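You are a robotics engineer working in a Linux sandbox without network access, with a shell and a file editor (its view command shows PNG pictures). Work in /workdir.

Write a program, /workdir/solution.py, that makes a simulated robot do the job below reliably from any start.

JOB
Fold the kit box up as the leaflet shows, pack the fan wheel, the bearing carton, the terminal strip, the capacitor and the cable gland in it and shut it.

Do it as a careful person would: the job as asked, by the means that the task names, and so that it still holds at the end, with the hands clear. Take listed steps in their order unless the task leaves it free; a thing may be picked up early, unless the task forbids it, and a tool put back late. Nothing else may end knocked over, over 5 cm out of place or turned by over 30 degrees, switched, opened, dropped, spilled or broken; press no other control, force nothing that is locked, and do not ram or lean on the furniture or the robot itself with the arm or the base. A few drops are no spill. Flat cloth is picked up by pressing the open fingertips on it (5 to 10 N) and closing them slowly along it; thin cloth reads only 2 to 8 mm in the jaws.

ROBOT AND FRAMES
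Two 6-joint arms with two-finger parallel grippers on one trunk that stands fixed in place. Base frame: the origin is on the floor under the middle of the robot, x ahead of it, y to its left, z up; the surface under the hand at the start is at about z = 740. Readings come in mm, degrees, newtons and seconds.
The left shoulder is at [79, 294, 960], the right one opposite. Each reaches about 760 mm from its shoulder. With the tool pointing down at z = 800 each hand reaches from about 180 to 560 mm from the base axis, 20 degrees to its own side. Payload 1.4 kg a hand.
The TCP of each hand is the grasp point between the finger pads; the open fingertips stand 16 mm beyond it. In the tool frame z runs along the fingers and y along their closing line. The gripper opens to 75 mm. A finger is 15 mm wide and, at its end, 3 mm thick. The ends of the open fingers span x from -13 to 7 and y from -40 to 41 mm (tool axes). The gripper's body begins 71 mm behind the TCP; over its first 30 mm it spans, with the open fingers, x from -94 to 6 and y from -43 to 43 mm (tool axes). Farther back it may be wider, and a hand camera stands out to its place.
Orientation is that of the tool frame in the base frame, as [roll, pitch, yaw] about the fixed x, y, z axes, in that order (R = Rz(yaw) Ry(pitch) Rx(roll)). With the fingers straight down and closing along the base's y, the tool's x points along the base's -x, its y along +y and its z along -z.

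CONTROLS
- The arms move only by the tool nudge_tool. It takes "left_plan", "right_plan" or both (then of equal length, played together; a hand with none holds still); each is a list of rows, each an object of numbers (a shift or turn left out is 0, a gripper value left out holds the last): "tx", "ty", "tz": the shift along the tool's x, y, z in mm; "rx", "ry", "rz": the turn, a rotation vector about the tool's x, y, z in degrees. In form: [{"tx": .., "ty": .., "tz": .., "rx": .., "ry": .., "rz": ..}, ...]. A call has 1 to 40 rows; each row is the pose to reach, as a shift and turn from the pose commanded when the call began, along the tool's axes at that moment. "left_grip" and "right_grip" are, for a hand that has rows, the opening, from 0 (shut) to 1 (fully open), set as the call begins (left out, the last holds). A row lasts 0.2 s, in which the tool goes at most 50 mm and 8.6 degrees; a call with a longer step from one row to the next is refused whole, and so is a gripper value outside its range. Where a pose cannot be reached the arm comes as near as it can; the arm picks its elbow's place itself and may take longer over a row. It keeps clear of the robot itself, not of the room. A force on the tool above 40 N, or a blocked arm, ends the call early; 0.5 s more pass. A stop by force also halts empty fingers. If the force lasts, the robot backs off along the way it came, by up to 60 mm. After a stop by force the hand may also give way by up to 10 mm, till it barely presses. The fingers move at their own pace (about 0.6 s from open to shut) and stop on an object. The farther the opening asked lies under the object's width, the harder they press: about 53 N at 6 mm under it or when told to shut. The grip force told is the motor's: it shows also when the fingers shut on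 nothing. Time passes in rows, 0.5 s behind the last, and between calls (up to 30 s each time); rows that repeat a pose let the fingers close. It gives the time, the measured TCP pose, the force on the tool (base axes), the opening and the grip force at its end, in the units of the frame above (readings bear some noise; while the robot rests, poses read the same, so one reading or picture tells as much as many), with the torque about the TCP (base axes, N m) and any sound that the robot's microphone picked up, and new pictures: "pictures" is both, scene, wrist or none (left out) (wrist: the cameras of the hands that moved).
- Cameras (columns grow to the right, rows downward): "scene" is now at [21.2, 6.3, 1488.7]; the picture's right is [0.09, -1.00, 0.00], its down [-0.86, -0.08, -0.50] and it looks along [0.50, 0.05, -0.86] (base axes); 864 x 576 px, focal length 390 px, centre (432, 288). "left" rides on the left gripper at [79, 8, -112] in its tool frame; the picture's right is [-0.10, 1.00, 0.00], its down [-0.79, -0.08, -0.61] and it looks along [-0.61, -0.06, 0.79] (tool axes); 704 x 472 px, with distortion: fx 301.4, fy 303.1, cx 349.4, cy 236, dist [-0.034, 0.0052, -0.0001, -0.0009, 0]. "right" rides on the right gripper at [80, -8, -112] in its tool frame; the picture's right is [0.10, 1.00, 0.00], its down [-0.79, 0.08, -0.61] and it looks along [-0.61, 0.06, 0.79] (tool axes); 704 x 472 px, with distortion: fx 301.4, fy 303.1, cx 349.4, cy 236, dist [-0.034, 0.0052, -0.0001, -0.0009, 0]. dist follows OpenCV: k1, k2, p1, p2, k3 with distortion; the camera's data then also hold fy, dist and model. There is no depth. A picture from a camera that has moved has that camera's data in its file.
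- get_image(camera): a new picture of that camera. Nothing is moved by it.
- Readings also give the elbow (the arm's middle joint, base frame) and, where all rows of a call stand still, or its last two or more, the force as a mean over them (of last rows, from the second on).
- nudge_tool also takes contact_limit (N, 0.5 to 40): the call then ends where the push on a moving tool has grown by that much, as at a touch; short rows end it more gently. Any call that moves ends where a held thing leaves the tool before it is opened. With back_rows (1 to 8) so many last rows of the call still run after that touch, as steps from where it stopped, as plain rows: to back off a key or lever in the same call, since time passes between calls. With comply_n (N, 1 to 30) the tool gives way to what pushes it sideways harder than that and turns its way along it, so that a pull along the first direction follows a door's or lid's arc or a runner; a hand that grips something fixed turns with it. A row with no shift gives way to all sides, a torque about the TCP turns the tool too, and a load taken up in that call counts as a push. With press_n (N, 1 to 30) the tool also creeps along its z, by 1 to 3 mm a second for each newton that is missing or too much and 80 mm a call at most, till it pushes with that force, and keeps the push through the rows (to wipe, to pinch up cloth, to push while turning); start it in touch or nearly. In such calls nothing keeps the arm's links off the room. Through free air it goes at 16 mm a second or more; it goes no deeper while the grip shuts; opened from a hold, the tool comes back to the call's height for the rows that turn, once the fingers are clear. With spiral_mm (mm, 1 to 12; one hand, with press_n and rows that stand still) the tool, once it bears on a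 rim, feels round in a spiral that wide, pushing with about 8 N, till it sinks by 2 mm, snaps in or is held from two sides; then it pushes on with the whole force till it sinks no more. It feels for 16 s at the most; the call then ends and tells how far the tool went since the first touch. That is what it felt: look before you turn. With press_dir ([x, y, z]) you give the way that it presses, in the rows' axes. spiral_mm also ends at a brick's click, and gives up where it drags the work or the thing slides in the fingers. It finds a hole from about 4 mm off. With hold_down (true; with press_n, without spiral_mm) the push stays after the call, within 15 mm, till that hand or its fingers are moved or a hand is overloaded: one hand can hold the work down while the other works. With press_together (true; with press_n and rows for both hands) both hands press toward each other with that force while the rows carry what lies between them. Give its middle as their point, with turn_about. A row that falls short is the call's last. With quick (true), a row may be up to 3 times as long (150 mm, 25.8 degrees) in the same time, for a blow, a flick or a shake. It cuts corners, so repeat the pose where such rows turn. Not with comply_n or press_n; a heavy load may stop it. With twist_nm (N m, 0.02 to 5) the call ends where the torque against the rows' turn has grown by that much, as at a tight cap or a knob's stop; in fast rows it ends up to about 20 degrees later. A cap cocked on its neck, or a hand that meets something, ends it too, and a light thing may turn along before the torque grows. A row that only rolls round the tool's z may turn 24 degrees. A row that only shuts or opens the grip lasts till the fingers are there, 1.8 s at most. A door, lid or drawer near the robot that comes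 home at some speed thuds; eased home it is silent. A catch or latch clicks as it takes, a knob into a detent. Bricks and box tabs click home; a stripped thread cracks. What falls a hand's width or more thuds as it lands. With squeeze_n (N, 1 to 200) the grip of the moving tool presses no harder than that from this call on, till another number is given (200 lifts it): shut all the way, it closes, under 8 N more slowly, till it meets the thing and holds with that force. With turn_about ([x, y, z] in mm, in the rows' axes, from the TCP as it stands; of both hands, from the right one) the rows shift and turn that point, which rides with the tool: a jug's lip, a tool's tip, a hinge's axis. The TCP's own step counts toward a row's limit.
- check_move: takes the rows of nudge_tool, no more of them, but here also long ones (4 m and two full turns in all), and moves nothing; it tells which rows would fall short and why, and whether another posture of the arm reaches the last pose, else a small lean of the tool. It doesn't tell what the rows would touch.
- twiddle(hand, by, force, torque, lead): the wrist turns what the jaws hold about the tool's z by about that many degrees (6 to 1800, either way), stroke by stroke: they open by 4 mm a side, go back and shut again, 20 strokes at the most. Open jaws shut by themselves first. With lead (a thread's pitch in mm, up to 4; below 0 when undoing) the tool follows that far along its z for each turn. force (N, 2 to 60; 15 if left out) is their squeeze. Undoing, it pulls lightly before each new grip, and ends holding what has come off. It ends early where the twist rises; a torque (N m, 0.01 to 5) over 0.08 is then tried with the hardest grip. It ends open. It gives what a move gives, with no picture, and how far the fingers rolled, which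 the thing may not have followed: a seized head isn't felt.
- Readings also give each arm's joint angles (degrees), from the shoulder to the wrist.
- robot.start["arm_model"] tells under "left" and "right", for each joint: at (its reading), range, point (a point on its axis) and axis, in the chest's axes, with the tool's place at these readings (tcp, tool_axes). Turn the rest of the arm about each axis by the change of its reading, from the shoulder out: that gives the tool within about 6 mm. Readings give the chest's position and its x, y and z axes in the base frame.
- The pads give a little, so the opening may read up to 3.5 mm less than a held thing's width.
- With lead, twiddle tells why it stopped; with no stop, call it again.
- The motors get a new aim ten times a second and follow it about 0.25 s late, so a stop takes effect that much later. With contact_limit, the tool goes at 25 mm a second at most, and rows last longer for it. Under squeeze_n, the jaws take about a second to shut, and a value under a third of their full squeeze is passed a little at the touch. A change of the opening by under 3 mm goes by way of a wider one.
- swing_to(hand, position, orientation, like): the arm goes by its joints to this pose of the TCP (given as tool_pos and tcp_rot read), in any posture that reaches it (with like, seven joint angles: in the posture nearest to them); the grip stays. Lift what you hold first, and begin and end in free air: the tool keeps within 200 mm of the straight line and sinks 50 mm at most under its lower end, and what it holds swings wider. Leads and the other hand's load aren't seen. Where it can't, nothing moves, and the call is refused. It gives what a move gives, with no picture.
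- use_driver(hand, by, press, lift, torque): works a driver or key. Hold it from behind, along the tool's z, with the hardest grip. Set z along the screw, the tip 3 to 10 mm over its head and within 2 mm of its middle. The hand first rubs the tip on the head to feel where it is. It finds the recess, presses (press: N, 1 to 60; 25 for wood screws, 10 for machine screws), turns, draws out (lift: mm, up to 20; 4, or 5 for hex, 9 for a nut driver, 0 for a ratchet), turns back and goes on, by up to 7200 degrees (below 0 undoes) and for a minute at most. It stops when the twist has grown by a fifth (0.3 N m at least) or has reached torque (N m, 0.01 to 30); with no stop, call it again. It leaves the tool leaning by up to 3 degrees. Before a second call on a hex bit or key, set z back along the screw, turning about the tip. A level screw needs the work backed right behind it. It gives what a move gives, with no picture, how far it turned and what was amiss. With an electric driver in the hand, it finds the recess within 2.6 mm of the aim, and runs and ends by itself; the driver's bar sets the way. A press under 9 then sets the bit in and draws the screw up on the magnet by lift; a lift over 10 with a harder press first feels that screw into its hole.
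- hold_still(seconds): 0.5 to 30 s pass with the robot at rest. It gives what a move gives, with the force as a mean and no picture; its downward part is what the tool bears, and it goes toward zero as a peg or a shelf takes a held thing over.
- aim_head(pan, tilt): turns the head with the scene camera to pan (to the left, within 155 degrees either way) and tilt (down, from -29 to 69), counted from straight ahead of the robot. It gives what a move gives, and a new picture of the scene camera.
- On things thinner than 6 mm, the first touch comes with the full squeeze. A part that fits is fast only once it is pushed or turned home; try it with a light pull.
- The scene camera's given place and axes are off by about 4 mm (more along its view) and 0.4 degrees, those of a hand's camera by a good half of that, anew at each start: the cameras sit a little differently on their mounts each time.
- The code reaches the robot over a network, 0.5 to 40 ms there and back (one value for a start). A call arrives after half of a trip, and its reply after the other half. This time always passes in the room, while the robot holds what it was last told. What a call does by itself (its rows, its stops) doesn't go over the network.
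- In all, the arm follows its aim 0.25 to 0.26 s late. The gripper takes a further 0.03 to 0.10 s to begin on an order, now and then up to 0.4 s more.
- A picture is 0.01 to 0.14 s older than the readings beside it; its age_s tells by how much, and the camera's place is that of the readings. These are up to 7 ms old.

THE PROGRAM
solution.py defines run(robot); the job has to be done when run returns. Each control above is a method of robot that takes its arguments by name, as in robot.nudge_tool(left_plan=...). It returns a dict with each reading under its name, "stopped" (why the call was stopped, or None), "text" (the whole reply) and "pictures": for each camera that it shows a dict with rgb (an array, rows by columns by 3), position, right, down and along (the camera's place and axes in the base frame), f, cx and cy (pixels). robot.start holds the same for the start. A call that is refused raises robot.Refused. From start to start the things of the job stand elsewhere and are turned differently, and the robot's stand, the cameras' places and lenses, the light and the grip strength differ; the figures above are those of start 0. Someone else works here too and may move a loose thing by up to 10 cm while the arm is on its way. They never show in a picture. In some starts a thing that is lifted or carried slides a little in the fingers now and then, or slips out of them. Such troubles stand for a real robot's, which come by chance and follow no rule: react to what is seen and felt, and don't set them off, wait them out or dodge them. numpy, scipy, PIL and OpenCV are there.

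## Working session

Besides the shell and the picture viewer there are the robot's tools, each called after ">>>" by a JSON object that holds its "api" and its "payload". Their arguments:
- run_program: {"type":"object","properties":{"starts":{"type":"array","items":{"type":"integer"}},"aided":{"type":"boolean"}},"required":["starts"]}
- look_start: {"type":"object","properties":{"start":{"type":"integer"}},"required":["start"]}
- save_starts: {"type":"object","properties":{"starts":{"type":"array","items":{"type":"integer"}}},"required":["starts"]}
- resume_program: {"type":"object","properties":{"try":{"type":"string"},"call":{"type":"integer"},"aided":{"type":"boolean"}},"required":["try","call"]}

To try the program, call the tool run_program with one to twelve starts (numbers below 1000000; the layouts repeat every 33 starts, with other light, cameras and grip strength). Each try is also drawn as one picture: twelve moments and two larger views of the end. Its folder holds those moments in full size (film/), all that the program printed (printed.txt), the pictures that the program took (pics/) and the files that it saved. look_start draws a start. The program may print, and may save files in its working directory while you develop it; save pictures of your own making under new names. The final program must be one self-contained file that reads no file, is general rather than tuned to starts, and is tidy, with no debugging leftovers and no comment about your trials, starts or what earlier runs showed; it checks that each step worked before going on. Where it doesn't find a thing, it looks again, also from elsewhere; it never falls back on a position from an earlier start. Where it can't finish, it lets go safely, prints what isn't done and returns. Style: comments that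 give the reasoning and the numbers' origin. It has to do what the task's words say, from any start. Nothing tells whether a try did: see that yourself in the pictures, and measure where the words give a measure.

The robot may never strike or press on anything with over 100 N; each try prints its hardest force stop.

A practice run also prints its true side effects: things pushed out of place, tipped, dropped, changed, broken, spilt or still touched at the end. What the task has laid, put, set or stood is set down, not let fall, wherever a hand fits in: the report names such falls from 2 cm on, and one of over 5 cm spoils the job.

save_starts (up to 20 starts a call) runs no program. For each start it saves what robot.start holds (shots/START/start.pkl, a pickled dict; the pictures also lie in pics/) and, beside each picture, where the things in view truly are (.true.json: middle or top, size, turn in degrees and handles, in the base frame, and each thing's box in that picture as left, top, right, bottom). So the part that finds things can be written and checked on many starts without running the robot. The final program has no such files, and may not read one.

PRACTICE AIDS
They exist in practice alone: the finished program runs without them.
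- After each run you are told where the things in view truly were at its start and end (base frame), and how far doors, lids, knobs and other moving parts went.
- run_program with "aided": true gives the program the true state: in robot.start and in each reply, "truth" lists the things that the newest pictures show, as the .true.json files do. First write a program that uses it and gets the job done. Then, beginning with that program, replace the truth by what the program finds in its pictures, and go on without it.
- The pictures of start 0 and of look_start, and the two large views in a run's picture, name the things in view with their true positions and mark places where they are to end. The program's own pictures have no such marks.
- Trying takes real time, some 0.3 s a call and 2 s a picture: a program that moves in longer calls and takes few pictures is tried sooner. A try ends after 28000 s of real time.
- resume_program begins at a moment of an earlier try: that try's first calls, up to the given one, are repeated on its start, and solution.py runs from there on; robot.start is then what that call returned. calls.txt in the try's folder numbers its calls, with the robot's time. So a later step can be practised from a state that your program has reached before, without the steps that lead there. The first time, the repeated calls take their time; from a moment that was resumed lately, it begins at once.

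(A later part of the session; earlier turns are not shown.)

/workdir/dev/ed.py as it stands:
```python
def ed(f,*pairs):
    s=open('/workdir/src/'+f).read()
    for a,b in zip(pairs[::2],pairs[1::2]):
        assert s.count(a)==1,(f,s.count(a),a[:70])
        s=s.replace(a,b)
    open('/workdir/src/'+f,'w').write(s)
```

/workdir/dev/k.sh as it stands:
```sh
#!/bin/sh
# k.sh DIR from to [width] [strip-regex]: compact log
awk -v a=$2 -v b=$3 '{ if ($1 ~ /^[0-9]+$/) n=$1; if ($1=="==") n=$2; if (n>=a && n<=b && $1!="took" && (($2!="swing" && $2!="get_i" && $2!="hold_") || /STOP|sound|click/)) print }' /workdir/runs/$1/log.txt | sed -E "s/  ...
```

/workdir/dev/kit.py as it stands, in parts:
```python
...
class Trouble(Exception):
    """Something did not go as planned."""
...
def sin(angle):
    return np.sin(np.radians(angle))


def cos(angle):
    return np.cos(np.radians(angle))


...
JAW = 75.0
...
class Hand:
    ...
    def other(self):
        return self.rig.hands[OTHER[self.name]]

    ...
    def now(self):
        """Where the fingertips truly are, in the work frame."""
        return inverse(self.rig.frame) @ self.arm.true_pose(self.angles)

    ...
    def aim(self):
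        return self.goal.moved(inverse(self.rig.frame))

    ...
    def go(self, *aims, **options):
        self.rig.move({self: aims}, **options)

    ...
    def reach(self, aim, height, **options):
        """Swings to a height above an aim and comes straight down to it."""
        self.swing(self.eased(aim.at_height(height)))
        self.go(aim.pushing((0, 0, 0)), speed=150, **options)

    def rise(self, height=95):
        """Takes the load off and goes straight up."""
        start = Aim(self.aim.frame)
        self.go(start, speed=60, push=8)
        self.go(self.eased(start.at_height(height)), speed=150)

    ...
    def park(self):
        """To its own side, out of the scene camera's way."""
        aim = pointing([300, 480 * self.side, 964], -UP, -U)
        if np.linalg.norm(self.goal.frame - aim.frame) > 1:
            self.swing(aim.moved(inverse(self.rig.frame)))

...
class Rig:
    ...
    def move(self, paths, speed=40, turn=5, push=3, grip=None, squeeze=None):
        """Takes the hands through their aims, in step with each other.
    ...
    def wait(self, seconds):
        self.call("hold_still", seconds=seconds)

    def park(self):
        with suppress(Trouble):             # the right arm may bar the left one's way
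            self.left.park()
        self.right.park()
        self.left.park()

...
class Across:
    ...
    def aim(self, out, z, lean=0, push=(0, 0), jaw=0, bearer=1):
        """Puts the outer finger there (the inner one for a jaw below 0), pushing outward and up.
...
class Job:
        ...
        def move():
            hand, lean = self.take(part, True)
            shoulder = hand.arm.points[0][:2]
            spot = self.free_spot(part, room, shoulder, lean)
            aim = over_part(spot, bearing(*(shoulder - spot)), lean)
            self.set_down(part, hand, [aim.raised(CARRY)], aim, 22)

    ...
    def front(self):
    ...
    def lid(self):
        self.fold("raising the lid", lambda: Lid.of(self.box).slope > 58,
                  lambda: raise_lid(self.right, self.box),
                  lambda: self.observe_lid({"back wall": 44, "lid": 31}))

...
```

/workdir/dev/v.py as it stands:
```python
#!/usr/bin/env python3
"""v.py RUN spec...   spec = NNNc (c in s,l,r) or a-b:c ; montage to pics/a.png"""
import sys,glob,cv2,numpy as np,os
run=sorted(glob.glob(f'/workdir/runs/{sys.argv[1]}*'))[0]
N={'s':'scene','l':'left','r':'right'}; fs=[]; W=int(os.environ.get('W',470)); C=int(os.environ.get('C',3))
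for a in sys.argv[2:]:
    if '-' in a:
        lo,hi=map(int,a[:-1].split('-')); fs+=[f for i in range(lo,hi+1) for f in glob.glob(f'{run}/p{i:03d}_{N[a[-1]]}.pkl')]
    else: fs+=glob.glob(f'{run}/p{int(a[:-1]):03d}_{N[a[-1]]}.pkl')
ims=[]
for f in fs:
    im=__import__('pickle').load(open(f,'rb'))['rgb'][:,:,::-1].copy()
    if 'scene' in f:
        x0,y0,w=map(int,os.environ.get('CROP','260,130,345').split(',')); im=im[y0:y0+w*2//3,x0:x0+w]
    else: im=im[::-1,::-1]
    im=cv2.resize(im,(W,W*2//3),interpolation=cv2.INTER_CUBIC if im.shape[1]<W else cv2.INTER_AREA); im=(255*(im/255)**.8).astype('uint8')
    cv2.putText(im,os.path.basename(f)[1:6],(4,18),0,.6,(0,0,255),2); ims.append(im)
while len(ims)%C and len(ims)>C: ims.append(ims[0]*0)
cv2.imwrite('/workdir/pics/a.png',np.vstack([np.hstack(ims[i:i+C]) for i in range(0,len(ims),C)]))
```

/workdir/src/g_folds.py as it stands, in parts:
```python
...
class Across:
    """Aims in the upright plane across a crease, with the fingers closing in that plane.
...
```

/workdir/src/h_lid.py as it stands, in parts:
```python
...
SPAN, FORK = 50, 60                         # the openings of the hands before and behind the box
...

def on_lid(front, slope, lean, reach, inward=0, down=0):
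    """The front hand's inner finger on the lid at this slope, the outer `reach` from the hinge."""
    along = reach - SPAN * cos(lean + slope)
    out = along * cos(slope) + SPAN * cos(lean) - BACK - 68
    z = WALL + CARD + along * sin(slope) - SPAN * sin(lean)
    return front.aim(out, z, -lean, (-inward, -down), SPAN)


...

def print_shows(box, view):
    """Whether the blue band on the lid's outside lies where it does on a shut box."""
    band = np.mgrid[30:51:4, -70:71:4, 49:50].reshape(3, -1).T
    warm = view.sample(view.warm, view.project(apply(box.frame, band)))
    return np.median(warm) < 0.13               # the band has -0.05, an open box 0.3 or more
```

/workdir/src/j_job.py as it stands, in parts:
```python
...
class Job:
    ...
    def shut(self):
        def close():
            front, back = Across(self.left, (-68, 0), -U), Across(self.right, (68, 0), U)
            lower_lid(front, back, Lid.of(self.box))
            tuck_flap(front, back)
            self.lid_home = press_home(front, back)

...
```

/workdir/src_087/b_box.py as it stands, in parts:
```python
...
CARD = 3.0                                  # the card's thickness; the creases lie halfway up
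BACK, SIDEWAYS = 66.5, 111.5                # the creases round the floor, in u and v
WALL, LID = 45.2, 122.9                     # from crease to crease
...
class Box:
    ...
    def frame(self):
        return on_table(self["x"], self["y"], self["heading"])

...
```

```bash
cd /workdir && cp -r src src_091 && python - <<'E'
import sys; sys.path.insert(0,'dev')
s=open('src/h_lid.py').read()
a=s.index('def on_lid('); b=s.index('def print_shows')
new='''def on_lid(front, slope, lean, out, inward=0, down=0, jaw=SPAN):
    """The front hand's inner finger on the lid at this slope, and the outer one that far out."""
    run = BACK + 68 + out - jaw * cos(lean)
    z = WALL + CARD + run * sin(slope) / cos(slope) - jaw * sin(lean)
    return front.aim(out, z, -lean, (-inward, -down), jaw, 0)


def amid_lid(front, slope, lean, down):
    """The same finger pressing 72 mm from the hinge, with the other wide open beyond the wall."""
    return front.aim(72 * cos(slope) - BACK - 68, WALL + CARD + 72 * sin(slope), -lean,
                     (0, -down), -JAW)


def backing(back, inward, down=0):
    """The back hand with one finger behind the back wall and the other on the lid."""
    return back.aim(0, 35, -40, (-inward, -down), FORK)


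def tuck_flap(front, back):
    """With one finger on the lid and the other on the flap, the front hand pushes the flap in
    behind the front wall, while the other hand backs the box."""
    def both(fronts, backs, **options):
        front.hand.rig.move({front.hand: fronts, back.hand: backs}, **options)

    # The back wall as it is felt is surer than as it was seen.
    felt = np.clip(back.outer_finger + 1, -15, 15) * U
    front.point, back.point = front.point + felt, back.point + felt
    both([front.aim(30, 35, -40), front.aim(35, 120, -15)], [backing(back, 0, 3)], speed=100)
    both([on_lid(front, 46, 0, -3), on_lid(front, 32, 0, 9, 0, 1), on_lid(front, 23, 5, 15, 0, 1.5)],
         [backing(back, 0, 3), backing(back, 0, 1), backing(back, 0)], grip=SPAN)
    # The flap's edge clears the wall only while the lid is steeper than 19 degrees, and must be
    # 12 mm in by then.  Pushed 8 mm farther, the finger would jam the lid's edge.  The arm yields
    # 4 mm to a newton, so the forces are corrected by what it misses each stage by.
    load = np.array([2, 2.0])
    for stage in STAGES:
        both([on_lid(front, *stage, *load)], [backing(back, load[0])])
        miss = (on_lid(front, *stage).frame - front.hand.now)[[0, 2], 3]
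        load = np.clip(load + miss * [0.2, -0.3], 0, 9)
    if miss[1] < -4:
        raise Trouble("the flap has landed on the front wall")
    # The flap's edge is now behind the wall.  The finger lets go of it, or its friction would
    # hold the lid up.
    both([amid_lid(front, 10, 7, 6), amid_lid(front, 6, 2, 9), amid_lid(front, 0, -3, 13)],
         [backing(back, 2)], grip=JAW)
    both([amid_lid(front, 4, -3, 0), amid_lid(front, 28, 0, 0)], [backing(back, 0)], push=5)


STAGES = [(23, 9, 0), (22, 12, -12), (22, 13, -18), (22, 13, -18), (21, 13, -18), (16, 13, -18),
          (11, 11, -17), (10, 10, -17)]


def press_home(front, back):
    """Presses the lid down with the front hand's inner finger, while the outer one passes the
    wall.  Tells whether the lid was felt to be right down."""
    rig = front.hand.rig
    rig.move({front.hand: [on_lid(front, 20, 12, 28), on_lid(front, 10, 12, 28, 0, 2),
                           on_lid(front, 0, 12, 28, 0, 5), on_lid(front, 0, 12, 28, 2, 10)],
              back.hand: [backing(back, 0)] * 3 + [backing(back, 6)]}, grip=SPAN)
    rig.wait(5)
    # On a shut lid the hand rests 7 mm under its aim, and on a flap outside the wall 4 mm over it.
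    home = abs(front.hand.now[2, 3] - front.hand.aim.frame[2, 3] + 7) < 6
    rig.move({front.hand: [on_lid(front, 0, 12, 28), on_lid(front, 30, 12, 30)],
              back.hand: [backing(back, 0), back.aim(25, 60, -40, jaw=FORK)]})
    return home


'''
open('src/h_lid.py','w').write(s[:a]+new+s[b:])
E
sh dev/go.sh "resume=('091_start32',398),film=('shut the',)"; cat src/b_box.py | sed -n 1,70p
```

```text
# ---------------------------------------------------------------------------------- the box

CARD = 3.0                                  # the card's thickness; the creases lie halfway up
BACK, SIDEWAYS = 66.5, 111.5                # the creases round the floor, in u and v
WALL, LID = 45.2, 122.9                     # from crease to crease


class Panel:
    """One stiff piece of the flat blank: its crease, its cut edges and the piece it hangs on."""

    def __init__(self, parent, crease, cuts, corners=()):
        self.parent = parent
        points = np.array([*crease, *corners, *(p for line in cuts for p in line)], float)
        self.outline = cv2.convexHull(points.astype("float32"))[:, 0].astype(float)
        middle = self.outline.mean(0)
        self.normals = np.array([self.outward(a, b, middle)[:2] for a, b in
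                                 zip(self.outline, np.roll(self.outline, -1, 0))])
        self.reach = (self.normals * self.outline).sum(1)
        self.pivot = np.r_[points[0], CARD / 2]
        self.axis = np.cross(UP, self.outward(points[0], points[1], middle))
        # Marks to look for, 5 mm apart: place, direction out of the panel, cut edge or crease.
        self.marks = []
        for line in cuts + [crease] * (parent is not None):
            for a, b in zip(np.array(line, float), np.array(line[1:], float)):
                count = int(np.linalg.norm(b - a) / 5)
                for share in (np.arange(count) + 0.5) / max(count, 1):
                    self.marks.append([*(a + share * (b - a)), CARD / 2,
                                       *self.outward(a, b, middle), line is not crease])
        grid = np.mgrid[-170:280:16, -160:161:16].reshape(2, -1).T
        inner = grid[(grid @ self.normals.T <= self.reach).all(1)]
        self.skin = np.array([mark[:3] for mark in self.marks] + [[*p, CARD / 2] for p in inner])

    @staticmethod
    def outward(a, b, middle):
        normal = unit([b[1] - a[1], a[0] - b[0], 0])
        return normal * np.sign(normal[:2] @ (a - middle))


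def blank_panels():
    """The blank as measured in pictures of it lying flat, parents first."""
    def across(u, v):
        return [(u, -v), (u, v)]

    def ends(*line):
        return [list(line), [(u, -v) for u, v in line]]

    tabbed = [(-118.5, 108.8), (-162.2, 106.5), (-162.2, 79), (-165.3, 77), (-165.3, 47),
              (-162.2, 45), (-162.2, 0)]
    panels = {
        "floor": Panel(None, across(BACK, SIDEWAYS), [], across(-BACK, SIDEWAYS)),
        "front wall": Panel("floor", across(-BACK, 111.5), ends((-BACK, 111.5), (-111.6, 111.5))),
        "wall top": Panel("front wall", across(-111.6, 108), [], across(-118.5, 108)),
        "inner wall": Panel("wall top", across(-118.5, 108.8), ends(*tabbed)),
        "back wall": Panel("floor", across(BACK, 111.5), ends((BACK, 111.5), (111.7, 111.5))),
        "lid": Panel("back wall", across(111.7, 107), [], across(234.6, 107)),
        "flap": Panel("lid", across(234.6, 102.5),
                      ends((234.6, 102.5), (271.3, 90.4), (271.3, 0))),
    }
    for hand, s in SIDE.items():
        side = hand + " side"
        panels[side] = Panel("floor", [(-63.2, s * SIDEWAYS), (63.2, s * SIDEWAYS)],
                             [[(-63.2, s * 156.5), (63.2, s * 156.5)]])
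        for name, root, corner, end in ((" front ear", -63.2, -104, -123.5),
                                        (" back ear", 63.2, 97, 115)):
            cut = [(root, s * 115), (end, s * 115), (end, s * 145), (corner, s * 155),
                   (root, s * 155)]
            panels[hand + name] = Panel(side, [cut[0], cut[-1]], [cut])
        cut = [(u, s * v) for u, v in ((117, 107), (121, 120), (135, 133), (157, 145), (214, 145),
                                       (227.3, 107))]
        panels[hand + " wing"] = Panel("lid", [cut[0], cut[-1]], [cut])
```

>>> {"api": "resume_program", "payload": {"try": "091_start32", "call": 398, "aided": true}}

```text
start 32: the program ran to its end; ended at 778 s after 25 calls; force stops 0; side effects: none; picture: runs/092_start32/film.png
truly, at the start (base frame, mm): kit box middle [448.0, -5.0, 741.0], turned -86.0 degrees; fan wheel middle [335.0, -360.0, 749.0], turned 58.0 degrees; kit box inside top [450.0, -4.0, 743.0], turned -86.0 degrees; bearing carton middle [487.0, 252.0, 748.0], turned 120.0 degrees; terminal strip middle [349.0, 205.0, 751.0], turned 168.0 degrees; capacitor middle [563.0, 269.0, 749.0], turned -128.0 degrees; cable gland middle [417.0, -332.0, 751.0], turned 133.0 degrees; kit box right front ear middle [365.0, -144.0, 741.0], turned to -0.0 degrees (shut 90.0, open 0.0); kit box left front ear middle [348.0, 124.0, 741.0], turned to -0.0 degrees (shut 90.0, open 0.0); kit box left side middle [440.0, 129.0, 741.0], turned to 0.0 degrees (shut 90.0, open 0.0); kit box inner wall middle [308.0, -13.0, 741.0], turned to -0.0 degrees (shut 90.0, open 0.0); kit box wall top middle [333.0, -12.0, 741.0], turned to -0.0 degrees (shut 90.0, open 0.0); kit box front wall middle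 [359.0, -10.0, 741.0], turned to -0.0 degrees (shut 90.0, open 0.0); kit box right side middle [456.0, -138.0, 741.0], turned to 0.0 degrees (shut 90.0, open 0.0); kit box left back ear middle [528.0, 135.0, 741.0], turned to 0.0 degrees (shut 90.0, open 0.0); kit box right back ear middle [545.0, -133.0, 741.0], turned to 0.0 degrees (shut 90.0, open 0.0)
truly, at the end (base frame, mm): kit box middle [379.0, -10.0, 741.0], turned 179.0 degrees; kit box inside top [379.0, -12.0, 743.0], turned 179.0 degrees; bearing carton middle [375.0, 3.0, 751.0], turned -89.0 degrees; terminal strip middle [432.0, 8.0, 754.0], turned -2.0 degrees; capacitor middle [430.0, -41.0, 752.0], turned -1.0 degrees
truly, parts that move: kit box right front ear turns from 90 (shut) to 0 (open) degrees: -0 at the start, -24.2 to 142.5 on the way, 89.6 at the end; kit box left front ear turns from 90 (shut) to 0 (open) degrees: -0 at the start, -28.4 to 147.1 on the way, 89.6 at the end; kit box left side turns from 90 (shut) to 0 (open) degrees: 0 at the start, 0 to 146.8 on the way, 89.6 at the end; kit box inner wall turns from 90 (shut) to 0 (open) degrees: -0 at the start, -0 to 110 on the way, 98.4 at the end; kit box wall top turns from 90 (shut) to 0 (open) degrees: -0 at the start, -0 to 97.8 on the way, 80.7 at the end; kit box front wall turns from 90 (shut) to 0 (open) degrees: -0 at the start, -0.1 to 92.4 on the way, 89.4 at the end; kit box right side turns from 90 (shut) to 0 (open) degrees: 0 at the start, 0 to 144.8 on the way, 89.6 at the end; kit box left back ear turns from 90 (shut) to 0 (open) degrees: 0 at the start, -28.4 to 154.1 on the way, 89.4 at the end
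end (374,-8,-91) fw=90 wt=80 iw=99 bw=84 l=97 f=83 ls=89 lfe=90 lbe=78 lw=88 rs=89 rfe=90 rbe=84 rw=88
```

```bash
cd /workdir && cat > dev/t.sh <<'E'
#!/bin/sh
# t.sh RUN [lines]: the shut step, compact
n=$(grep -E "^== [0-9]+ shut" /workdir/runs/$1/log.txt | awk '{print $2}')
sh /workdir/dev/k.sh $1 $n 9999 210 'wt=[0-9]* |iw=[0-9]* *|fw=[0-9]* *|x=[0-9]* |h=-*[0-9]* |[lr]w=[0-9]* *|:1[0-9]*|jaw[0-9.]* ' | grep -v let_go | head -${2:-30}
E
sh dev/t.sh 092_start32
```

```text
== 399 shut the lid
401 lower_lid |l aim[-69 0 28] got[-69.6 -0.5 30 ] F[1 1 -1] y=-25 bw=36
403 lower_lid |r aim[169 0 64] got[170.7 0.9 65.3] F[1 1 -1] y=-25 l=26 f=57 bw=36 
404 lower_lid |l aim[-69 0 28] got[-63.1 0.5 32.8] F[7 0 -3] |r aim[59 0 64] got[60.4 -2 65.7] F[-7 1 -1] y=-24 bw=91 l=36
405 lower_lid |l aim[-69 0 28] got[-64.9 0.5 31.9] F[3 1 -1] |r aim[44 0 53] got[45.1 -1.3 50.5] F[-3 1 -2] y=-24 bw=91 l=65 f=57
406 both |l aim[-101 0 120] got[-102.3 -2.6 117.4] F[0 0 1] |r aim[47 0 54] got[47.1 -0.4 52.2] F[1 0 -2] y=-22 bw=90 l=61 f=57 
407 both |l aim[-56 0 88] got[-55.5 -0.8 86.8] F[0 0 -1] |r aim[47 0 54] got[47 -0.9 53.9] F[0 0 0] y=-22 f=57 bw=90 l=67 
408 both |l aim[-41 0 80] got[-39 -0.5 82 ] F[1 -2 -1] |r aim[47 0 54] got[45.1 -0.2 53.7] F[-1 -1 -1] y=-23 f=68 bw=90 l=66 
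409 both |l aim[-29 0 73] got[-34.9 -0.6 73.2] F[1 0 -2] |r aim[47 0 54] got[46.3 -0.2 53.4] F[-1 0 0] y=-23 f=75 bw=88 l=72 
410 both |l aim[-23 0 70] got[-29.3 -0.1 69 ] F[3 -1 -2] |r aim[47 0 54] got[46.5 -0.2 53.6] F[-2 0 -1] y=-23 f=86 bw=88 l=74 
411 both |l aim[-23 0 70] got[-26.3 -0.5 68.9] F[3 1 -1] |r aim[47 0 54] got[46 -0.4 53.6] F[-4 2 1] y=-23 f=93 bw=87 l=74 
412 both |l aim[-23 0 69] got[-24.2 -0.7 68.5] F[4 0 -2] |r aim[47 0 54] got[46 -0.2 53.9] F[-5 2 1] y=-23 f=98 bw=87 l=74 
413 both |l aim[-23 0 62] got[-23.4 -0.7 64.6] F[4 0 -2] |r aim[47 0 54] got[46 -0.1 54 ] F[-4 1 1] y=-23 f=100 bw=87 l=76 
414 both |l aim[-24 0 57] got[-23.5 -0.5 63.3] F[5 1 -4] |r aim[47 0 54] got[46.2 0 53.9] F[-7 1 1] y=-23 f=100 bw=87 l=77 
415 both |l aim[-24 0 56] got[-24.9 -0.7 56.4] F[4 0 -4] |r aim[47 0 54] got[46.3 0 53.9] F[-6 1 0] y=-23 f=96 l=82 bw=87 
416 both |l aim[-41 0 50] got[-35.8 1.9 45.7] F[-1 1 -8] |r aim[47 0 54] got[43.7 1 55.9] F[-1 -1 0] y=-10 l=94 bw=87 f=85 heard: click, click
417 both |l aim[-32 0 82] got[-33.5 -0.2 77.6] F[0 -3 0] |r aim[47 0 54] got[46.4 0.5 54.4] F[0 0 0] y=-10 bw=87 l=94 f=85 
418 press_home |l aim[-69 0 43] got[-72.3 -4 37.7] F[2 1 -8] |r aim[47 0 54] got[35.8 0.3 60.8] rot[0 3 1] F[-2 1 0] y=-10 f=84 bw=87 l=95
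420 press_home |l aim[-71 0 110] got[-73.2 -1.7 105.5] F[-1 -1 0] |r aim[72 0 79] got[73 -1 75.8] F[0 0 0] y=-10 bw=87 l=95 f=84
```

```bash
cd /workdir && grep -E "^41[3-8] " runs/092_start32/log.txt | cut -c1-420; grep -l "click" runs/09[01]*/log.txt | wc -l; for f in runs/09[01]*/log.txt runs/087*/log.txt; do awk '/^== /{s=$0} /click/{ if (s !~ /roll the front/) print FILENAME, s, $1, $3}' $f; done | head -20; CROP=250,130,360 W=400 C=4 python dev/v.py 092_start32 409-420s
```

```text
413 nudge both:1596 |l aim[-23 0 62] got[-23.4 -0.7 64.6] rot[0 0 0] F[4 0 -2] jaw50.6 |r aim[47 0 54] got[46. -0.1 54. ] rot[0 0 0] F[-4 1 1] jaw60.3 x=380 y=-23 h=-89 f=100 bw=87 l=76 wt=78 iw=101 fw=90 rbe=91 lbe=90 rfe=90
414 nudge both:1596 |l aim[-24 0 57] got[-23.5 -0.5 63.3] rot[-1 -1 0] F[5 1 -4] jaw50.6 |r aim[47 0 54] got[46.2 0. 53.9] rot[0 0 0] F[-7 1 1] jaw60.1 x=380 y=-23 h=-89 f=100 bw=87 l=77 wt=78 iw=101 fw=90 rbe=91 lbe=90 rfe=90
415 nudge both:1596 |l aim[-24 0 56] got[-24.9 -0.7 56.4] rot[-1 -1 0] F[4 0 -4] jaw51.0 |r aim[47 0 54] got[46.3 0. 53.9] rot[0 0 0] F[-6 1 0] jaw60.2 x=380 y=-23 h=-89 f=96 wt=78 l=82 bw=87 iw=101 fw=90 rbe=91 lbe=90 rfe=90
416 nudge both:1596 |l aim[-41 0 50] got[-35.8 1.9 45.7] rot[1 -1 0] F[-1 1 -8] jaw74.7 |r aim[47 0 54] got[43.7 1. 55.9] rot[0 1 0] F[-1 -1 0] jaw60.0 x=379 y=-10 h=269 l=94 wt=81 bw=87 f=85 iw=98 fw=89 lbe=90 rbe=90 rfe=90 heard: click, click
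417 nudge both:1596 |l aim[-32 0 82] got[-33.5 -0.2 77.6] rot[0 0 0] F[0 -3 0] jaw74.7 |r aim[47 0 54] got[46.4 0.5 54.4] rot[0 0 0] F[0 0 0] jaw60.0 x=379 y=-10 h=269 bw=87 l=94 wt=81 f=85 iw=98 fw=89 lbe=90 rbe=90 rfe=90
418 nudge press_home:1629 |l aim[-69 0 43] got[-72.3 -4. 37.7] rot[-1 1 0] F[2 1 -8] jaw49.9 |r aim[47 0 54] got[35.8 0.3 60.8] rot[0 3 1] F[-2 1 0] jaw59.8 x=379 y=-10 h=269 wt=81 iw=98 fw=90 f=84 bw=87 l=95 rfe=90 lfe=90 lbe=90
23
```

View /workdir/pics/a.png

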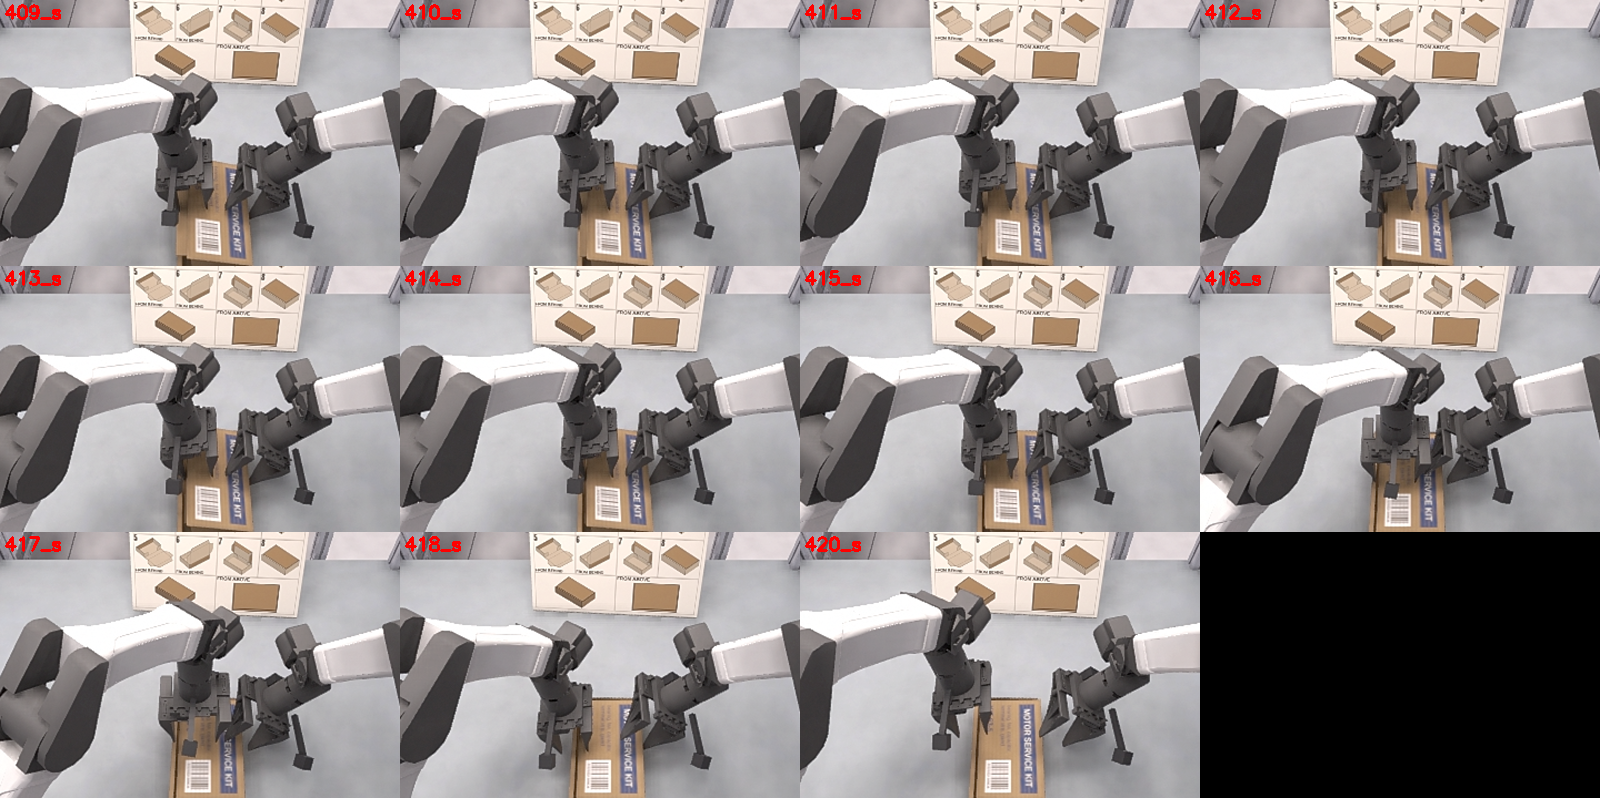

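```bash
cd /workdir && python - <<'E'
import pickle,glob,sys
sys.path.insert(0,'dev')
for f in sorted(glob.glob('runs/092_start32/p*_scene.pkl')):
    T=pickle.load(open(f,'rb'))['truth']
    d={t['name'][8:]:t.get('now') for t in T if 'now' in t}
    b=[t for t in T if t['name']=='kit box'][0]
    print(f[-14:-10],b['centre'],{k:d.get(k) for k in ('front wall','wall top','inner wall','back wall','lid','lid flap','left lid wing','right lid wing')}.values())
E
grep -h "click" runs/091_start3[012]/log.txt | cut -c1-60,200-400 | head; grep -c click runs/091_start*/log.txt | head -12;  grep -n "click" runs/092_start32/calls.txt | head -5 | cut -c1-300
```

```text
p399 [381.0, -25.0, 741.0] dict_values([89.5, 77.6, 101.3, None, None, None, None, None])
p401 [381.0, -25.0, 741.0] dict_values([89.5, 77.6, 101.3, 35.7, None, None, None, None])
p403 [381.0, -25.0, 741.0] dict_values([89.5, 77.6, 101.3, 35.7, 25.6, 57.1, None, 85.0])
p404 [380.0, -24.0, 742.0] dict_values([90.6, 77.6, 101.3, 90.6, 36.2, None, None, None])
p405 [380.0, -24.0, 741.0] dict_values([89.7, 77.6, 101.3, 90.6, 64.8, 57.1, None, None])
p406 [380.0, -22.0, 741.0] dict_values([89.5, 77.6, 101.3, 90.5, 60.9, 57.1, None, 86.3])
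p407 [380.0, -22.0, 741.0] dict_values([89.5, 77.6, 101.3, 90.5, 66.7, 57.1, None, None])
p408 [380.0, -23.0, 741.0] dict_values([89.5, 77.6, 101.3, 90.4, 65.6, 68.5, None, None])
p409 [380.0, -23.0, 741.0] dict_values([89.5, 77.6, 101.3, 88.4, 71.7, 75.1, None, None])
p410 [380.0, -23.0, 741.0] dict_values([89.5, 77.6, 101.3, 87.5, 74.3, 86.0, None, None])
p411 [380.0, -23.0, 741.0] dict_values([89.5, 77.6, 101.3, 87.3, 74.0, 92.8, None, None])
p412 [380.0, -23.0, 741.0] dict_values([89.5, 77.6, 101.3, 87.2, 74.0, 97.7, None, None])
p413 [380.0, -23.0, 741.0] dict_values([89.5, 77.6, 101.3, 87.2, 75.7, 100.3, None, None])
p414 [380.0, -23.0, 741.0] dict_values([89.5, 77.6, 101.3, 86.7, 77.1, 99.9, None, None])
p415 [380.0, -23.0, 741.0] dict_values([89.5, 77.6, 101.3, 86.7, 82.5, 96.1, None, None])
p416 [379.0, -10.0, 741.0] dict_values([89.4, 80.6, 98.4, 87.4, 94.4, 85.3, None, None])
p417 [379.0, -10.0, 741.0] dict_values([89.4, 80.6, 98.4, 87.4, 94.5, 85.2, None, None])
p418 [379.0, -10.0, 741.0] dict_values([89.5, 80.7, 98.4, 87.3, 95.0, 84.5, None, None])
p420 [379.0, -10.0, 741.0] dict_values([89.4, 80.7, 98.4, 87.3, 95.0, 84.5, None, None])
p423 [379.0, -10.0, 741.0] dict_values([None, None, None, None, None, None, None, None])
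233 nudge roll_front:1414 |l aim[-62 0 6] got[-65.9 0.4 7.5]
250 nudge roll_front:1414 |l aim[-62 0 6] got[-65.7 0.1 8.5]
219 nudge roll_front:1414 |l aim[-62 0 6] got[-65.9 0.6 1.3]
runs/091_start0/log.txt:1
runs/091_start15/log.txt:1
runs/091_start22/log.txt:1
runs/091_start23/log.txt:1
runs/091_start24/log.txt:1
runs/091_start25/log.txt:1
runs/091_start27/log.txt:1
runs/091_start28/log.txt:1
runs/091_start29/log.txt:1
runs/091_start30/log.txt:1
runs/091_start31/log.txt:1
runs/091_start32/log.txt:1
```

```bash
cd /workdir && cat > dev/wt.py <<'E'
import pickle,glob,sys,re
for d in sorted(glob.glob('/workdir/runs/'+sys.argv[1])):
    steps=[(int(l.split()[1]),' '.join(l.split()[2:])) for l in open(d+'/log.txt') if l.startswith('==')]
    last=None; out=[]
    for f in sorted(glob.glob(d+'/p*_scene.pkl')):
        n=int(f[-13:-10])
        s=[x for x in steps if x[0]<n]
        if not s or not any('roll' in x[1] for x in s) and 'roll' in ' '.join(x[1] for x in steps): continue
        T=pickle.load(open(f,'rb'))['truth'] or []
        dd={t['name'][8:]:t.get('now') for t in T if 'now' in t}
        v=(dd.get('front wall'),dd.get('wall top'),dd.get('inner wall'))
        if None in v: continue
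        if last is None or abs(v[1]-last[1])>0.5 or abs(v[2]-last[2])>0.5: out.append('%d %s %s'%(n,s[-1][1][:12],v)); last=v
    print(d.split('/')[-1],' | '.join(out)[:330])
E
python dev/wt.py '091_*'; python dev/wt.py '090_*' | head -12
```

```text
091_start0 460 shut the lid (89.4, 80.0, 99.0) | 482 shut the lid (89.6, 80.0, 100.4) | 484 shut the lid (89.5, 79.4, 99.6) | 512 shut the lid (89.6, 79.7, 100.7) | 514 shut the lid (89.5, 79.0, 99.9)
091_start15 453 shut the lid (89.5, 78.5, 100.4) | 475 shut the lid (89.6, 78.4, 102.0) | 477 shut the lid (89.5, 77.5, 101.3) | 505 shut the lid (89.7, 77.8, 102.6) | 507 shut the lid (89.5, 77.1, 101.7) | 535 shut the lid (89.7, 77.5, 102.9) | 537 shut the lid (89.5, 76.9, 101.9)
091_start22 520 shut the lid (89.5, 78.3, 100.6) | 562 shut the lid (89.6, 78.5, 101.9) | 564 shut the lid (89.5, 78.1, 100.8) | 593 shut the lid (89.7, 78.4, 102.0) | 595 shut the lid (89.5, 77.9, 101.0)
091_start23 470 shut the lid (89.5, 78.7, 100.2) | 512 shut the lid (89.6, 78.9, 101.6) | 514 shut the lid (89.5, 78.6, 100.3)
091_start24 422 shut the lid (89.5, 77.8, 101.1) | 464 shut the lid (89.7, 77.6, 102.8) | 466 shut the lid (89.5, 77.2, 101.7) | 495 shut the lid (89.7, 77.6, 102.8) | 497 shut the lid (89.5, 77.1, 101.8)
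091_start25 425 shut the lid (89.4, 80.2, 98.8) | 447 shut the lid (89.6, 80.3, 100.2) | 449 shut the lid (89.4, 79.7, 99.3) | 478 shut the lid (89.6, 80.1, 100.4) | 480 shut the lid (89.4, 79.5, 99.4) | 508 shut the lid (89.7, 79.8, 100.6) | 510 shut the lid (89.5, 79.2, 99.8)
091_start27 417 shut the lid (89.5, 77.5, 101.4) | 439 shut the lid (89.7, 78.0, 102.4) | 441 shut the lid (89.5, 77.3, 101.5) | 490 shut the lid (89.7, 77.8, 102.6) | 492 shut the lid (89.5, 77.3, 101.5)
091_start28 456 shut the lid (89.4, 79.8, 99.1) | 499 shut the lid (89.7, 79.8, 100.7) | 501 shut the lid (89.5, 79.0, 99.9)
091_start29 418 shut the lid (89.5, 77.8, 101.1) | 442 shut the lid (89.5, 78.3, 100.5) | 455 shut the lid (89.5, 79.2, 99.7)
091_start30 425 shut the lid (89.5, 78.5, 100.4) | 467 shut the lid (89.6, 78.9, 101.5) | 469 shut the lid (89.5, 78.2, 100.7) | 498 shut the lid (89.6, 78.5, 101.9) | 500 shut the lid (89.5, 78.1, 100.8)
091_start31 432 shut the lid (89.5, 77.9, 101.0)
091_start32 400 shut the lid (89.4, 79.9, 99.1) | 442 shut the lid (89.6, 80.1, 100.4) | 444 shut the lid (89.4, 79.3, 99.6)
090_start0 
090_start10 429 shut the lid (89.5, 78.6, 100.3)
090_start14 
090_start18 436 shut the lid (89.5, 78.6, 100.3)
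090_start19 409 shut the lid (89.5, 78.8, 100.1)
090_start21 414 shut the lid (89.4, 79.4, 99.5) | 446 shut the lid (89.5, 80.1, 99.3)
090_start22 
090_start23 
090_start24 
090_start25 424 shut the lid (89.5, 79.3, 99.6)
090_start26 445 shut the lid (89.5, 77.7, 101.2)
090_start8 448 shut the lid (89.5, 78.7, 100.2)
```

```bash
cd /workdir && sed -n 90,283p src/g_folds.py
```

```text
    rig.move({hand: [path[0].pushing(-2 * UP), path[0]] for hand, path in paths.items()}, speed=25)
    rig.move(paths, speed=60)
    # The soft arms trail by about 4 mm for each newton that is missing.
    trail = {hand: (hand.aim.frame - hand.now)[:3, 3] * [1, 1, 0] for hand in paths}
    if max(map(np.linalg.norm, trail.values())) > 11:
        rig.move({hand: [hand.aim.pushing(hand.aim.load[0] + trail[hand] / 5)] for hand in paths})
    ends = {hand: Aim(hand.now) for hand in paths}
    rig.move({hand: [end, end.raised(10), hand.eased(end.at_height(85))]
              for hand, end in ends.items()}, speed=120, push=5)


def start_side(plane):
    """Gives a flat side wall its first bend, so that a fingertip gets under it.

    One finger presses the floor down while the other catches the wall's cut edge; squeezing and
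    rolling the hand about the pressing finger then lifts that edge.
    """
    hand, tilt = plane.hand, 0

    def press(out, lean, force, bearer, inward, jaw=JAW):
        return plane.aim(out, CARD, lean + tilt, (-inward, -force), -jaw, bearer)

    hand.go(plane.aim(52, 12, -7, jaw=JAW), speed=150, grip=JAW)
    hand.go(plane.aim(52, 0, -7, (0, -2), JAW), plane.aim(44, 0, -7, (-4, -2), JAW), speed=15)
    # The edge as it is felt is surer than as it was seen.
    plane.point += plane.outward * np.clip(plane.outer_finger - 42.2, -6, 6)
    inner = plane.outer_finger - JAW
    hand.go(press(inner, -2, 6, -0.2, 4), press(inner, -2, 25, 0, 4), speed=25, push=4)
    tilt = plane.lean + 2
    hand.go(press(inner, -2, 25, 0.5, 6), grip=0, squeeze=8)
    hand.go(press(inner, -2, 25, 0.6, 6), press(inner, -2, 25, 1, 6), press(inner, 1, 25, 1, 6),
            turn=2, grip=0, squeeze=17)
    hand.go(press(inner, 19, 25, 1, 5, 71), turn=2, grip=0, squeeze=22)
    caught = plane.outer_finger > 20
    hand.rig.wait(2)
    hand.go(press(inner, 19, 4, 1, 0, 71), push=8, grip=JAW, squeeze=200)
    hand.go(plane.aim(15, 35, 10), plane.aim(50, 35, -10), speed=120, turn=8)
    return caught


def fold_side(hand, angle):
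    """Folds up the side wall on this hand's side, which now stands at `angle`."""
    plane = Across(hand, SIDEWAYS * hand.outward, hand.outward)
    hand.swing(plane.aim(14, 80))
    hold_down(hand.other, (15, -70 * hand.side), 3 * hand.outward - 20 * UP, 52)
    for _ in range(4):
        if angle < 8 and not start_side(plane):
            continue
        hand.go(plane.aim(60, 55 if angle > 8 else 35, -10), plane.aim(56, 12, -27),
                speed=100, turn=8, grip=0)
        hand.go(plane.aim(52, 1, -27, (0, -1.5)), speed=15)
        hand.go(plane.aim(43, 1, -27, (-3, -1)), plane.aim(42, 1, -27, (-6.5, -1)),
                plane.aim(38, 12, -27, (-7, 2)), plane.under(50, 34, -25, 5.5), speed=30)
        if plane.outer_finger > 12:             # else the finger has slipped over the wall
            break
        hand.go(plane.aim(20, 45, -10), plane.aim(52, 45, -10), speed=100)
        angle = 0
    else:
        raise Trouble("the side wall's edge slips off the finger")
    hand.go(*(plane.under(a, radius, -15, force) for a, radius, force in (
        (75, 31, 5), (90, 31, 5), (105, 31, 5.5), (120, 28, 6), (135, 26, 7.5), (153, 26, 13))))
    hand.rig.wait(10)
    hand.go(plane.under(120, 31, -15, 3), plane.under(100, 31, -15, 1), plane.aim(25, 35, -15),
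            plane.aim(25, 90, -5), speed=80)
    hand.other.rise()


def straighten_side(hand, angle):
    """Pushes a side wall that has sagged outward a little past upright."""
    plane = Across(hand, SIDEWAYS * hand.outward, hand.outward)
    hand.reach(plane.aim(22 + 45 * cos(angle), 32, -10), 90, grip=0)
    hand.go(plane.aim(6, 32, -10, (-0.5, 0)), plane.aim(0, 32, -10, (-1.5, 0)), speed=80)
    hand.rig.wait(2)
    hand.go(plane.aim(30, 32, -10), plane.aim(30, 90, -10), speed=120)


def fold_ear(hand, end):
    """Sweeps an ear (`end`: -1 front, 1 back) round its upright crease with the shut fingers."""
    def normal(angle):
        return np.array([-end * sin(angle), -hand.side * cos(angle), 0])

    def aim(angle, force=0, radius=33):
        turned = max(angle, 0)
        place = (np.array([end * 63.2, hand.side * SIDEWAYS, 14]) + radius * normal(angle - 90)
                 - normal(angle) * (5.5 + end))
        # Leaning back lets the tip push, and not the wedge above it on the ear's top edge.
        back = np.interp(turned, [0, 70], [15, 4] if end > 0 else [27, 13])
        lean = about(place, back * np.cross(normal(turned), UP))
        if end > 0:
            upright = pointing(place, -UP, normal(45 + 0.7 * turned), force * normal(angle))
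            return hand.eased(Aim(lean @ upright.frame, *upright.load))
        # Leaning along a front ear keeps the hand off the robot's body, and then off the other hand.
        along = np.interp(turned, [55, 100], [np.interp(root[0], [250, 345], [33, 0]), 16])
        lean = lean @ about(place, along * np.cross(normal(turned - 90), UP))
        # The fingers turn with the ear as far as the wrist allows.
        for facing in np.arange(max(turned, 22), 180, 2):
            frame = lean @ pointing(place, -UP, normal(facing + 90)).frame
            if hand.arm.room(hand.rig.frame @ frame) > 3:
                break
        return Aim(frame, force * normal(angle))

    root = apply(hand.rig.frame, [end * 63.2, hand.side * SIDEWAYS, 0])
    top = 137 if end > 0 else 146               # where the fingers meet the side wall
    hand.reach(aim(-38, radius=38), 80, grip=0)
    hand.go(*(aim(a, np.interp(a, [-15, 10], [0, 1.6])) for a in np.linspace(-30, top, 15)),
            speed=60, turn=8)
    hand.rig.wait(5)
    hand.go(*(aim(a, np.interp(a, [100, top], [0, 1.6])) for a in np.linspace(top, 70, 7)[1:]),
            *(hand.eased(aim(70).at_height(z)) for z in (45, 80)), speed=100, turn=8)


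def fold_ears(hand, ends):
    hold_down(hand.other, (0, -66 * hand.side), -18 * UP, 40)
    for end in ends:
        fold_ear(hand, end)
    hand.other.rise()


def tip_over_wall(holder, end):
    """Gives the front (`end` -1) or back wall (1) its first bend.

    These are too long to be pinched up.  One hand holds the wall flat on the table, and the other
    takes the tray by a side wall and tips it up over that crease.
    """
    hand, top = holder.other, 44
    near = V * np.sign(hand.towards_shoulder(np.zeros(3))[1])
    grasp = np.array([-25.0 * end, 0, 20])
    plane = Across(hand, grasp + SIDEWAYS * near, near)
    plane.camera_side = hand.outward

    def pinch(z=20):
        return plane.aim(1, z).moved(about(grasp, -37 * end * V))

    def tipped(angle, force):
        aim = pinch().moved(about([end * BACK, 0, CARD / 2], end * angle * V))
        return aim.pushing(force * np.array([end * sin(angle + 12), 0, cos(angle + 12)]))

    hand.swing(pinch(95))
    hand.go(pinch(), speed=120, grip=35)
    hold_down(holder, (85 * end, -12 * near[1]), -23 * UP, 0, lean=39, twist=50)
    hand.go(pinch(), grip=0, squeeze=200)
    # One aim more is checked than is used, to keep a margin to the other arm.
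    way = hand.feasible([tipped(5, 2)] + [tipped(a, 4) for a in (12, 20, 28, 35, 38, 41, top, 46)])
    hand.go(*way[:-1] or way, speed=80)
    hand.rig.wait(3)
    hand.go(tipped(35, 2), tipped(0.6 * top, 2), speed=80)
    holder.go(Aim(holder.aim.frame), push=8)
    holder.go(holder.aim.moved(pose(place=50 * holder.outward + 100 * UP)), speed=150)
    hand.go(*(tipped(a, 0) for a in np.linspace(0.5 * top, 0, 4)), speed=80)
    hand.go(pinch(), grip=30)
    hand.go(pinch(100), speed=150)


def roll_front(hand):
    """Lifts the front wall, rolls it over the ears and pinches it till its tabs are in the slots."""
    plane, jaw, clicks = Across(hand, (-BACK, 0), -U), 48, hand.rig.clicks

    def rolling(angle, radius=33, force=9):
        """The inner finger on the inner wall, which is `angle` on from the upright front wall."""
        middle, last = 88 + angle / 2, 88 + angle
        out = WALL * cos(88) + 6.9 * cos(middle) + radius * cos(last) + 1.5 * sin(last)
        z = 1.5 + WALL * sin(88) + 6.9 * sin(middle) + radius * sin(last) - 1.5 * cos(last)
        push = last + min(0, 0.3 * (60 - angle))
        return plane.aim(out + 3 * max(0, cos(angle)), z, 0,
                         (-force * sin(push), force * cos(push)), -jaw)

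    hand.swing(plane.aim(110, 90, -12))
    hold_down(hand.other, (40, 0), [-2, 0, -23], 12, lean=32)
    hand.go(plane.aim(110, 22, -12), speed=150, grip=0)
    hand.go(plane.aim(92, 24, -12, (-2, 0)), plane.aim(82, 40, -12, (-5, 2)),
            plane.aim(63, 62, -8, (-5, 1)), plane.aim(37, 79, 0, (-4.5, 0)))
    # The outer finger now keeps the front wall upright, and the inner one rolls the rest over.
    hand.go(plane.aim(13, 81, 0, (-4.5, -1), -jaw), rolling(15, force=5), rolling(25, force=8),
            grip=jaw)
    hand.go(rolling(45), rolling(65), rolling(90), rolling(110), rolling(128, 36),
            plane.aim(-27, 18, 0, (4, -8), -jaw), plane.aim(-25, 11, 0, (6, -8), -jaw))
    hand.go(plane.aim(-4, 12, 0, (0, -2)), speed=60, grip=0, squeeze=200)
    hand.rig.wait(2)
    # The tabs now stand over their slots.  Under a light grip the fingers slide down the two
    # walls, and drag the inner one down into the slots.
    hand.go(plane.aim(-4, 11, 0, (0, -4)), grip=0, squeeze=17)
    hand.go(plane.aim(-4, 6, 0, (0, -26)), push=2)
    hand.rig.wait(3)
    hand.go(plane.aim(-4, 6, 0, (0, -6)), push=6)
    hand.go(plane.aim(-4, 6, 0, (0, -6)), grip=40, squeeze=200)
    hand.go(plane.aim(-4, 12), plane.aim(-4, 75), speed=120)
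    hand.other.rise()
    if hand.rig.clicks < clicks + 2:            # one for each tab; a press on top may yet seat them
        hand.other.park()
        hand.go(plane.aim(-3.5, 75), grip=0)
        hand.go(plane.aim(-3.5, 50, 0, (0, -2)), plane.aim(-3.5, 48, 0, (0, -22)), speed=40)
        hand.rise()
```

```bash
cd /workdir && python - <<'E'
import sys; sys.path.insert(0,'dev')
from ed import ed
ed('g_folds.py','''        hand.other.park()
        hand.go(plane.aim(-3.5, 75), grip=0)
        hand.go(plane.aim(-3.5, 50, 0, (0, -2)), plane.aim(-3.5, 48, 0, (0, -22)), speed=40)
        hand.rise()
''','''        hand.other.park()
        seat_tabs(plane)
''','''def roll_front(hand):''','''def seat_tabs(plane):
    """Presses on top of the double front wall, which drives its tabs down into their slots."""
    plane.hand.reach(plane.aim(-4, 58), 90, grip=0)
    plane.hand.go(plane.aim(-4, 50, 0, (0, -2)), plane.aim(-4, 48, 0, (0, -20)))
    plane.hand.rise()


def roll_front(hand):''')
ed('j_job.py','''            front, back = Across(self.left, (-68, 0), -U), Across(self.right, (68, 0), U)
''','''            # The grip that moved the box has let the tabs ride up a little.
            seat_tabs(Across(self.left, (-BACK, 0), -U))
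            front, back = Across(self.left, (-68, 0), -U), Across(self.right, (68, 0), U)
''')
ed('h_lid.py','''STAGES = [(23, 9, 0), (22, 12, -12), (22, 13, -18), (22, 13, -18), (21, 13, -18), (16, 13, -18),
          (11, 11, -17), (10, 10, -17)]''','''STAGES = [(25, 9, 0), (25, 12, -12), (25, 13, -18), (25, 13, -18), (23, 13, -18), (16, 13, -18),
          (11, 11, -17), (10, 10, -17)]''','''    both([amid_lid(front, 10, 7, 6), amid_lid(front, 6, 2, 9), amid_lid(front, 0, -3, 13)],
         [backing(back, 2)], grip=JAW)
''','''    both([amid_lid(front, 10, 7, 6)], [backing(back, 0)], grip=JAW, push=10)
    both([amid_lid(front, 6, 2, 9), amid_lid(front, 0, -3, 13)], [backing(back, 0)])
''','''    load = np.array([2, 2.0])''','''    load = np.array([2.5, 1.5])''')
E
cat >> dev/harness.py <<'E'
def offset(du=0,dz=0):
    """pretend that the front hand's calibration is off during the tuck"""
    def patch(job):
        f=kit.tuck_flap
        def g(front,back):
            front.point=front.point+[du,0,dz]; f(front,back); front.point=front.point-[du,0,dz]
        kit.tuck_flap=g
    return patch
E
sh dev/go.sh "resume=('091_start32',398),film=('shut the',)"
```

```text
(no output)
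```

>>> {"api": "resume_program", "payload": {"try": "091_start32", "call": 398, "aided": true}}

```text
start 32: the program ran to its end; ended at 785 s after 31 calls; force stops 0; side effects: none; picture: runs/093_start32/film.png
truly, at the start (base frame, mm): kit box middle [448.0, -5.0, 741.0], turned -86.0 degrees; fan wheel middle [335.0, -360.0, 749.0], turned 58.0 degrees; kit box inside top [450.0, -4.0, 743.0], turned -86.0 degrees; bearing carton middle [487.0, 252.0, 748.0], turned 120.0 degrees; terminal strip middle [349.0, 205.0, 751.0], turned 168.0 degrees; capacitor middle [563.0, 269.0, 749.0], turned -128.0 degrees; cable gland middle [417.0, -332.0, 751.0], turned 133.0 degrees; kit box right front ear middle [365.0, -144.0, 741.0], turned to -0.0 degrees (shut 90.0, open 0.0); kit box left front ear middle [348.0, 124.0, 741.0], turned to -0.0 degrees (shut 90.0, open 0.0); kit box left side middle [440.0, 129.0, 741.0], turned to 0.0 degrees (shut 90.0, open 0.0); kit box inner wall middle [308.0, -13.0, 741.0], turned to -0.0 degrees (shut 90.0, open 0.0); kit box wall top middle [333.0, -12.0, 741.0], turned to -0.0 degrees (shut 90.0, open 0.0); kit box front wall middle [359.0, -10.0, 741.0], turned to -0.0 degrees (shut 90.0, open 0.0); kit box right side middle [456.0, -138.0, 741.0], turned to 0.0 degrees (shut 90.0, open 0.0); kit box left back ear middle [528.0, 135.0, 741.0], turned to 0.0 degrees (shut 90.0, open 0.0); kit box right back ear middle [545.0, -133.0, 741.0], turned to 0.0 degrees (shut 90.0, open 0.0)
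truly, at the end (base frame, mm): kit box middle [379.0, -3.0, 741.0], turned -180.0 degrees; kit box inside top [379.0, -5.0, 743.0], turned -180.0 degrees; bearing carton middle [375.0, 10.0, 751.0], turned -88.0 degrees; terminal strip middle [431.0, 16.0, 754.0], turned -1.0 degrees; capacitor middle [431.0, -33.0, 752.0], turned 0.0 degrees
truly, parts that move: kit box right front ear turns from 90 (shut) to 0 (open) degrees: -0 at the start, -0 to -0 on the way, -0 at the end; kit box left front ear turns from 90 (shut) to 0 (open) degrees: -0 at the start, -0 to -0 on the way, -0 at the end; kit box left side turns from 90 (shut) to 0 (open) degrees: 0 at the start, 0 to 89.8 on the way, 89.8 at the end; kit box inner wall turns from 90 (shut) to 0 (open) degrees: -0 at the start, -0 to 101.3 on the way, 99.5 at the end; kit box wall top turns from 90 (shut) to 0 (open) degrees: -0 at the start, -0 to 79.6 on the way, 79.4 at the end; kit box front wall turns from 90 (shut) to 0 (open) degrees: -0 at the start, -0 to 90.6 on the way, 89.5 at the end; kit box right side turns from 90 (shut) to 0 (open) degrees: 0 at the start, 0 to 89.8 on the way, 89.8 at the end; kit box left back ear turns from 90 (shut) to 0 (open) degrees: 0 at the start, 0 to 90.5 on the way, 89.5 at the end
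end (374,-0,-89) fw=90 wt=80 iw=99 bw=84 l=100 f=84 ls=89 lfe=90 lbe=80 lw=88 rs=89 rfe=90 rbe=85 rw=88
```

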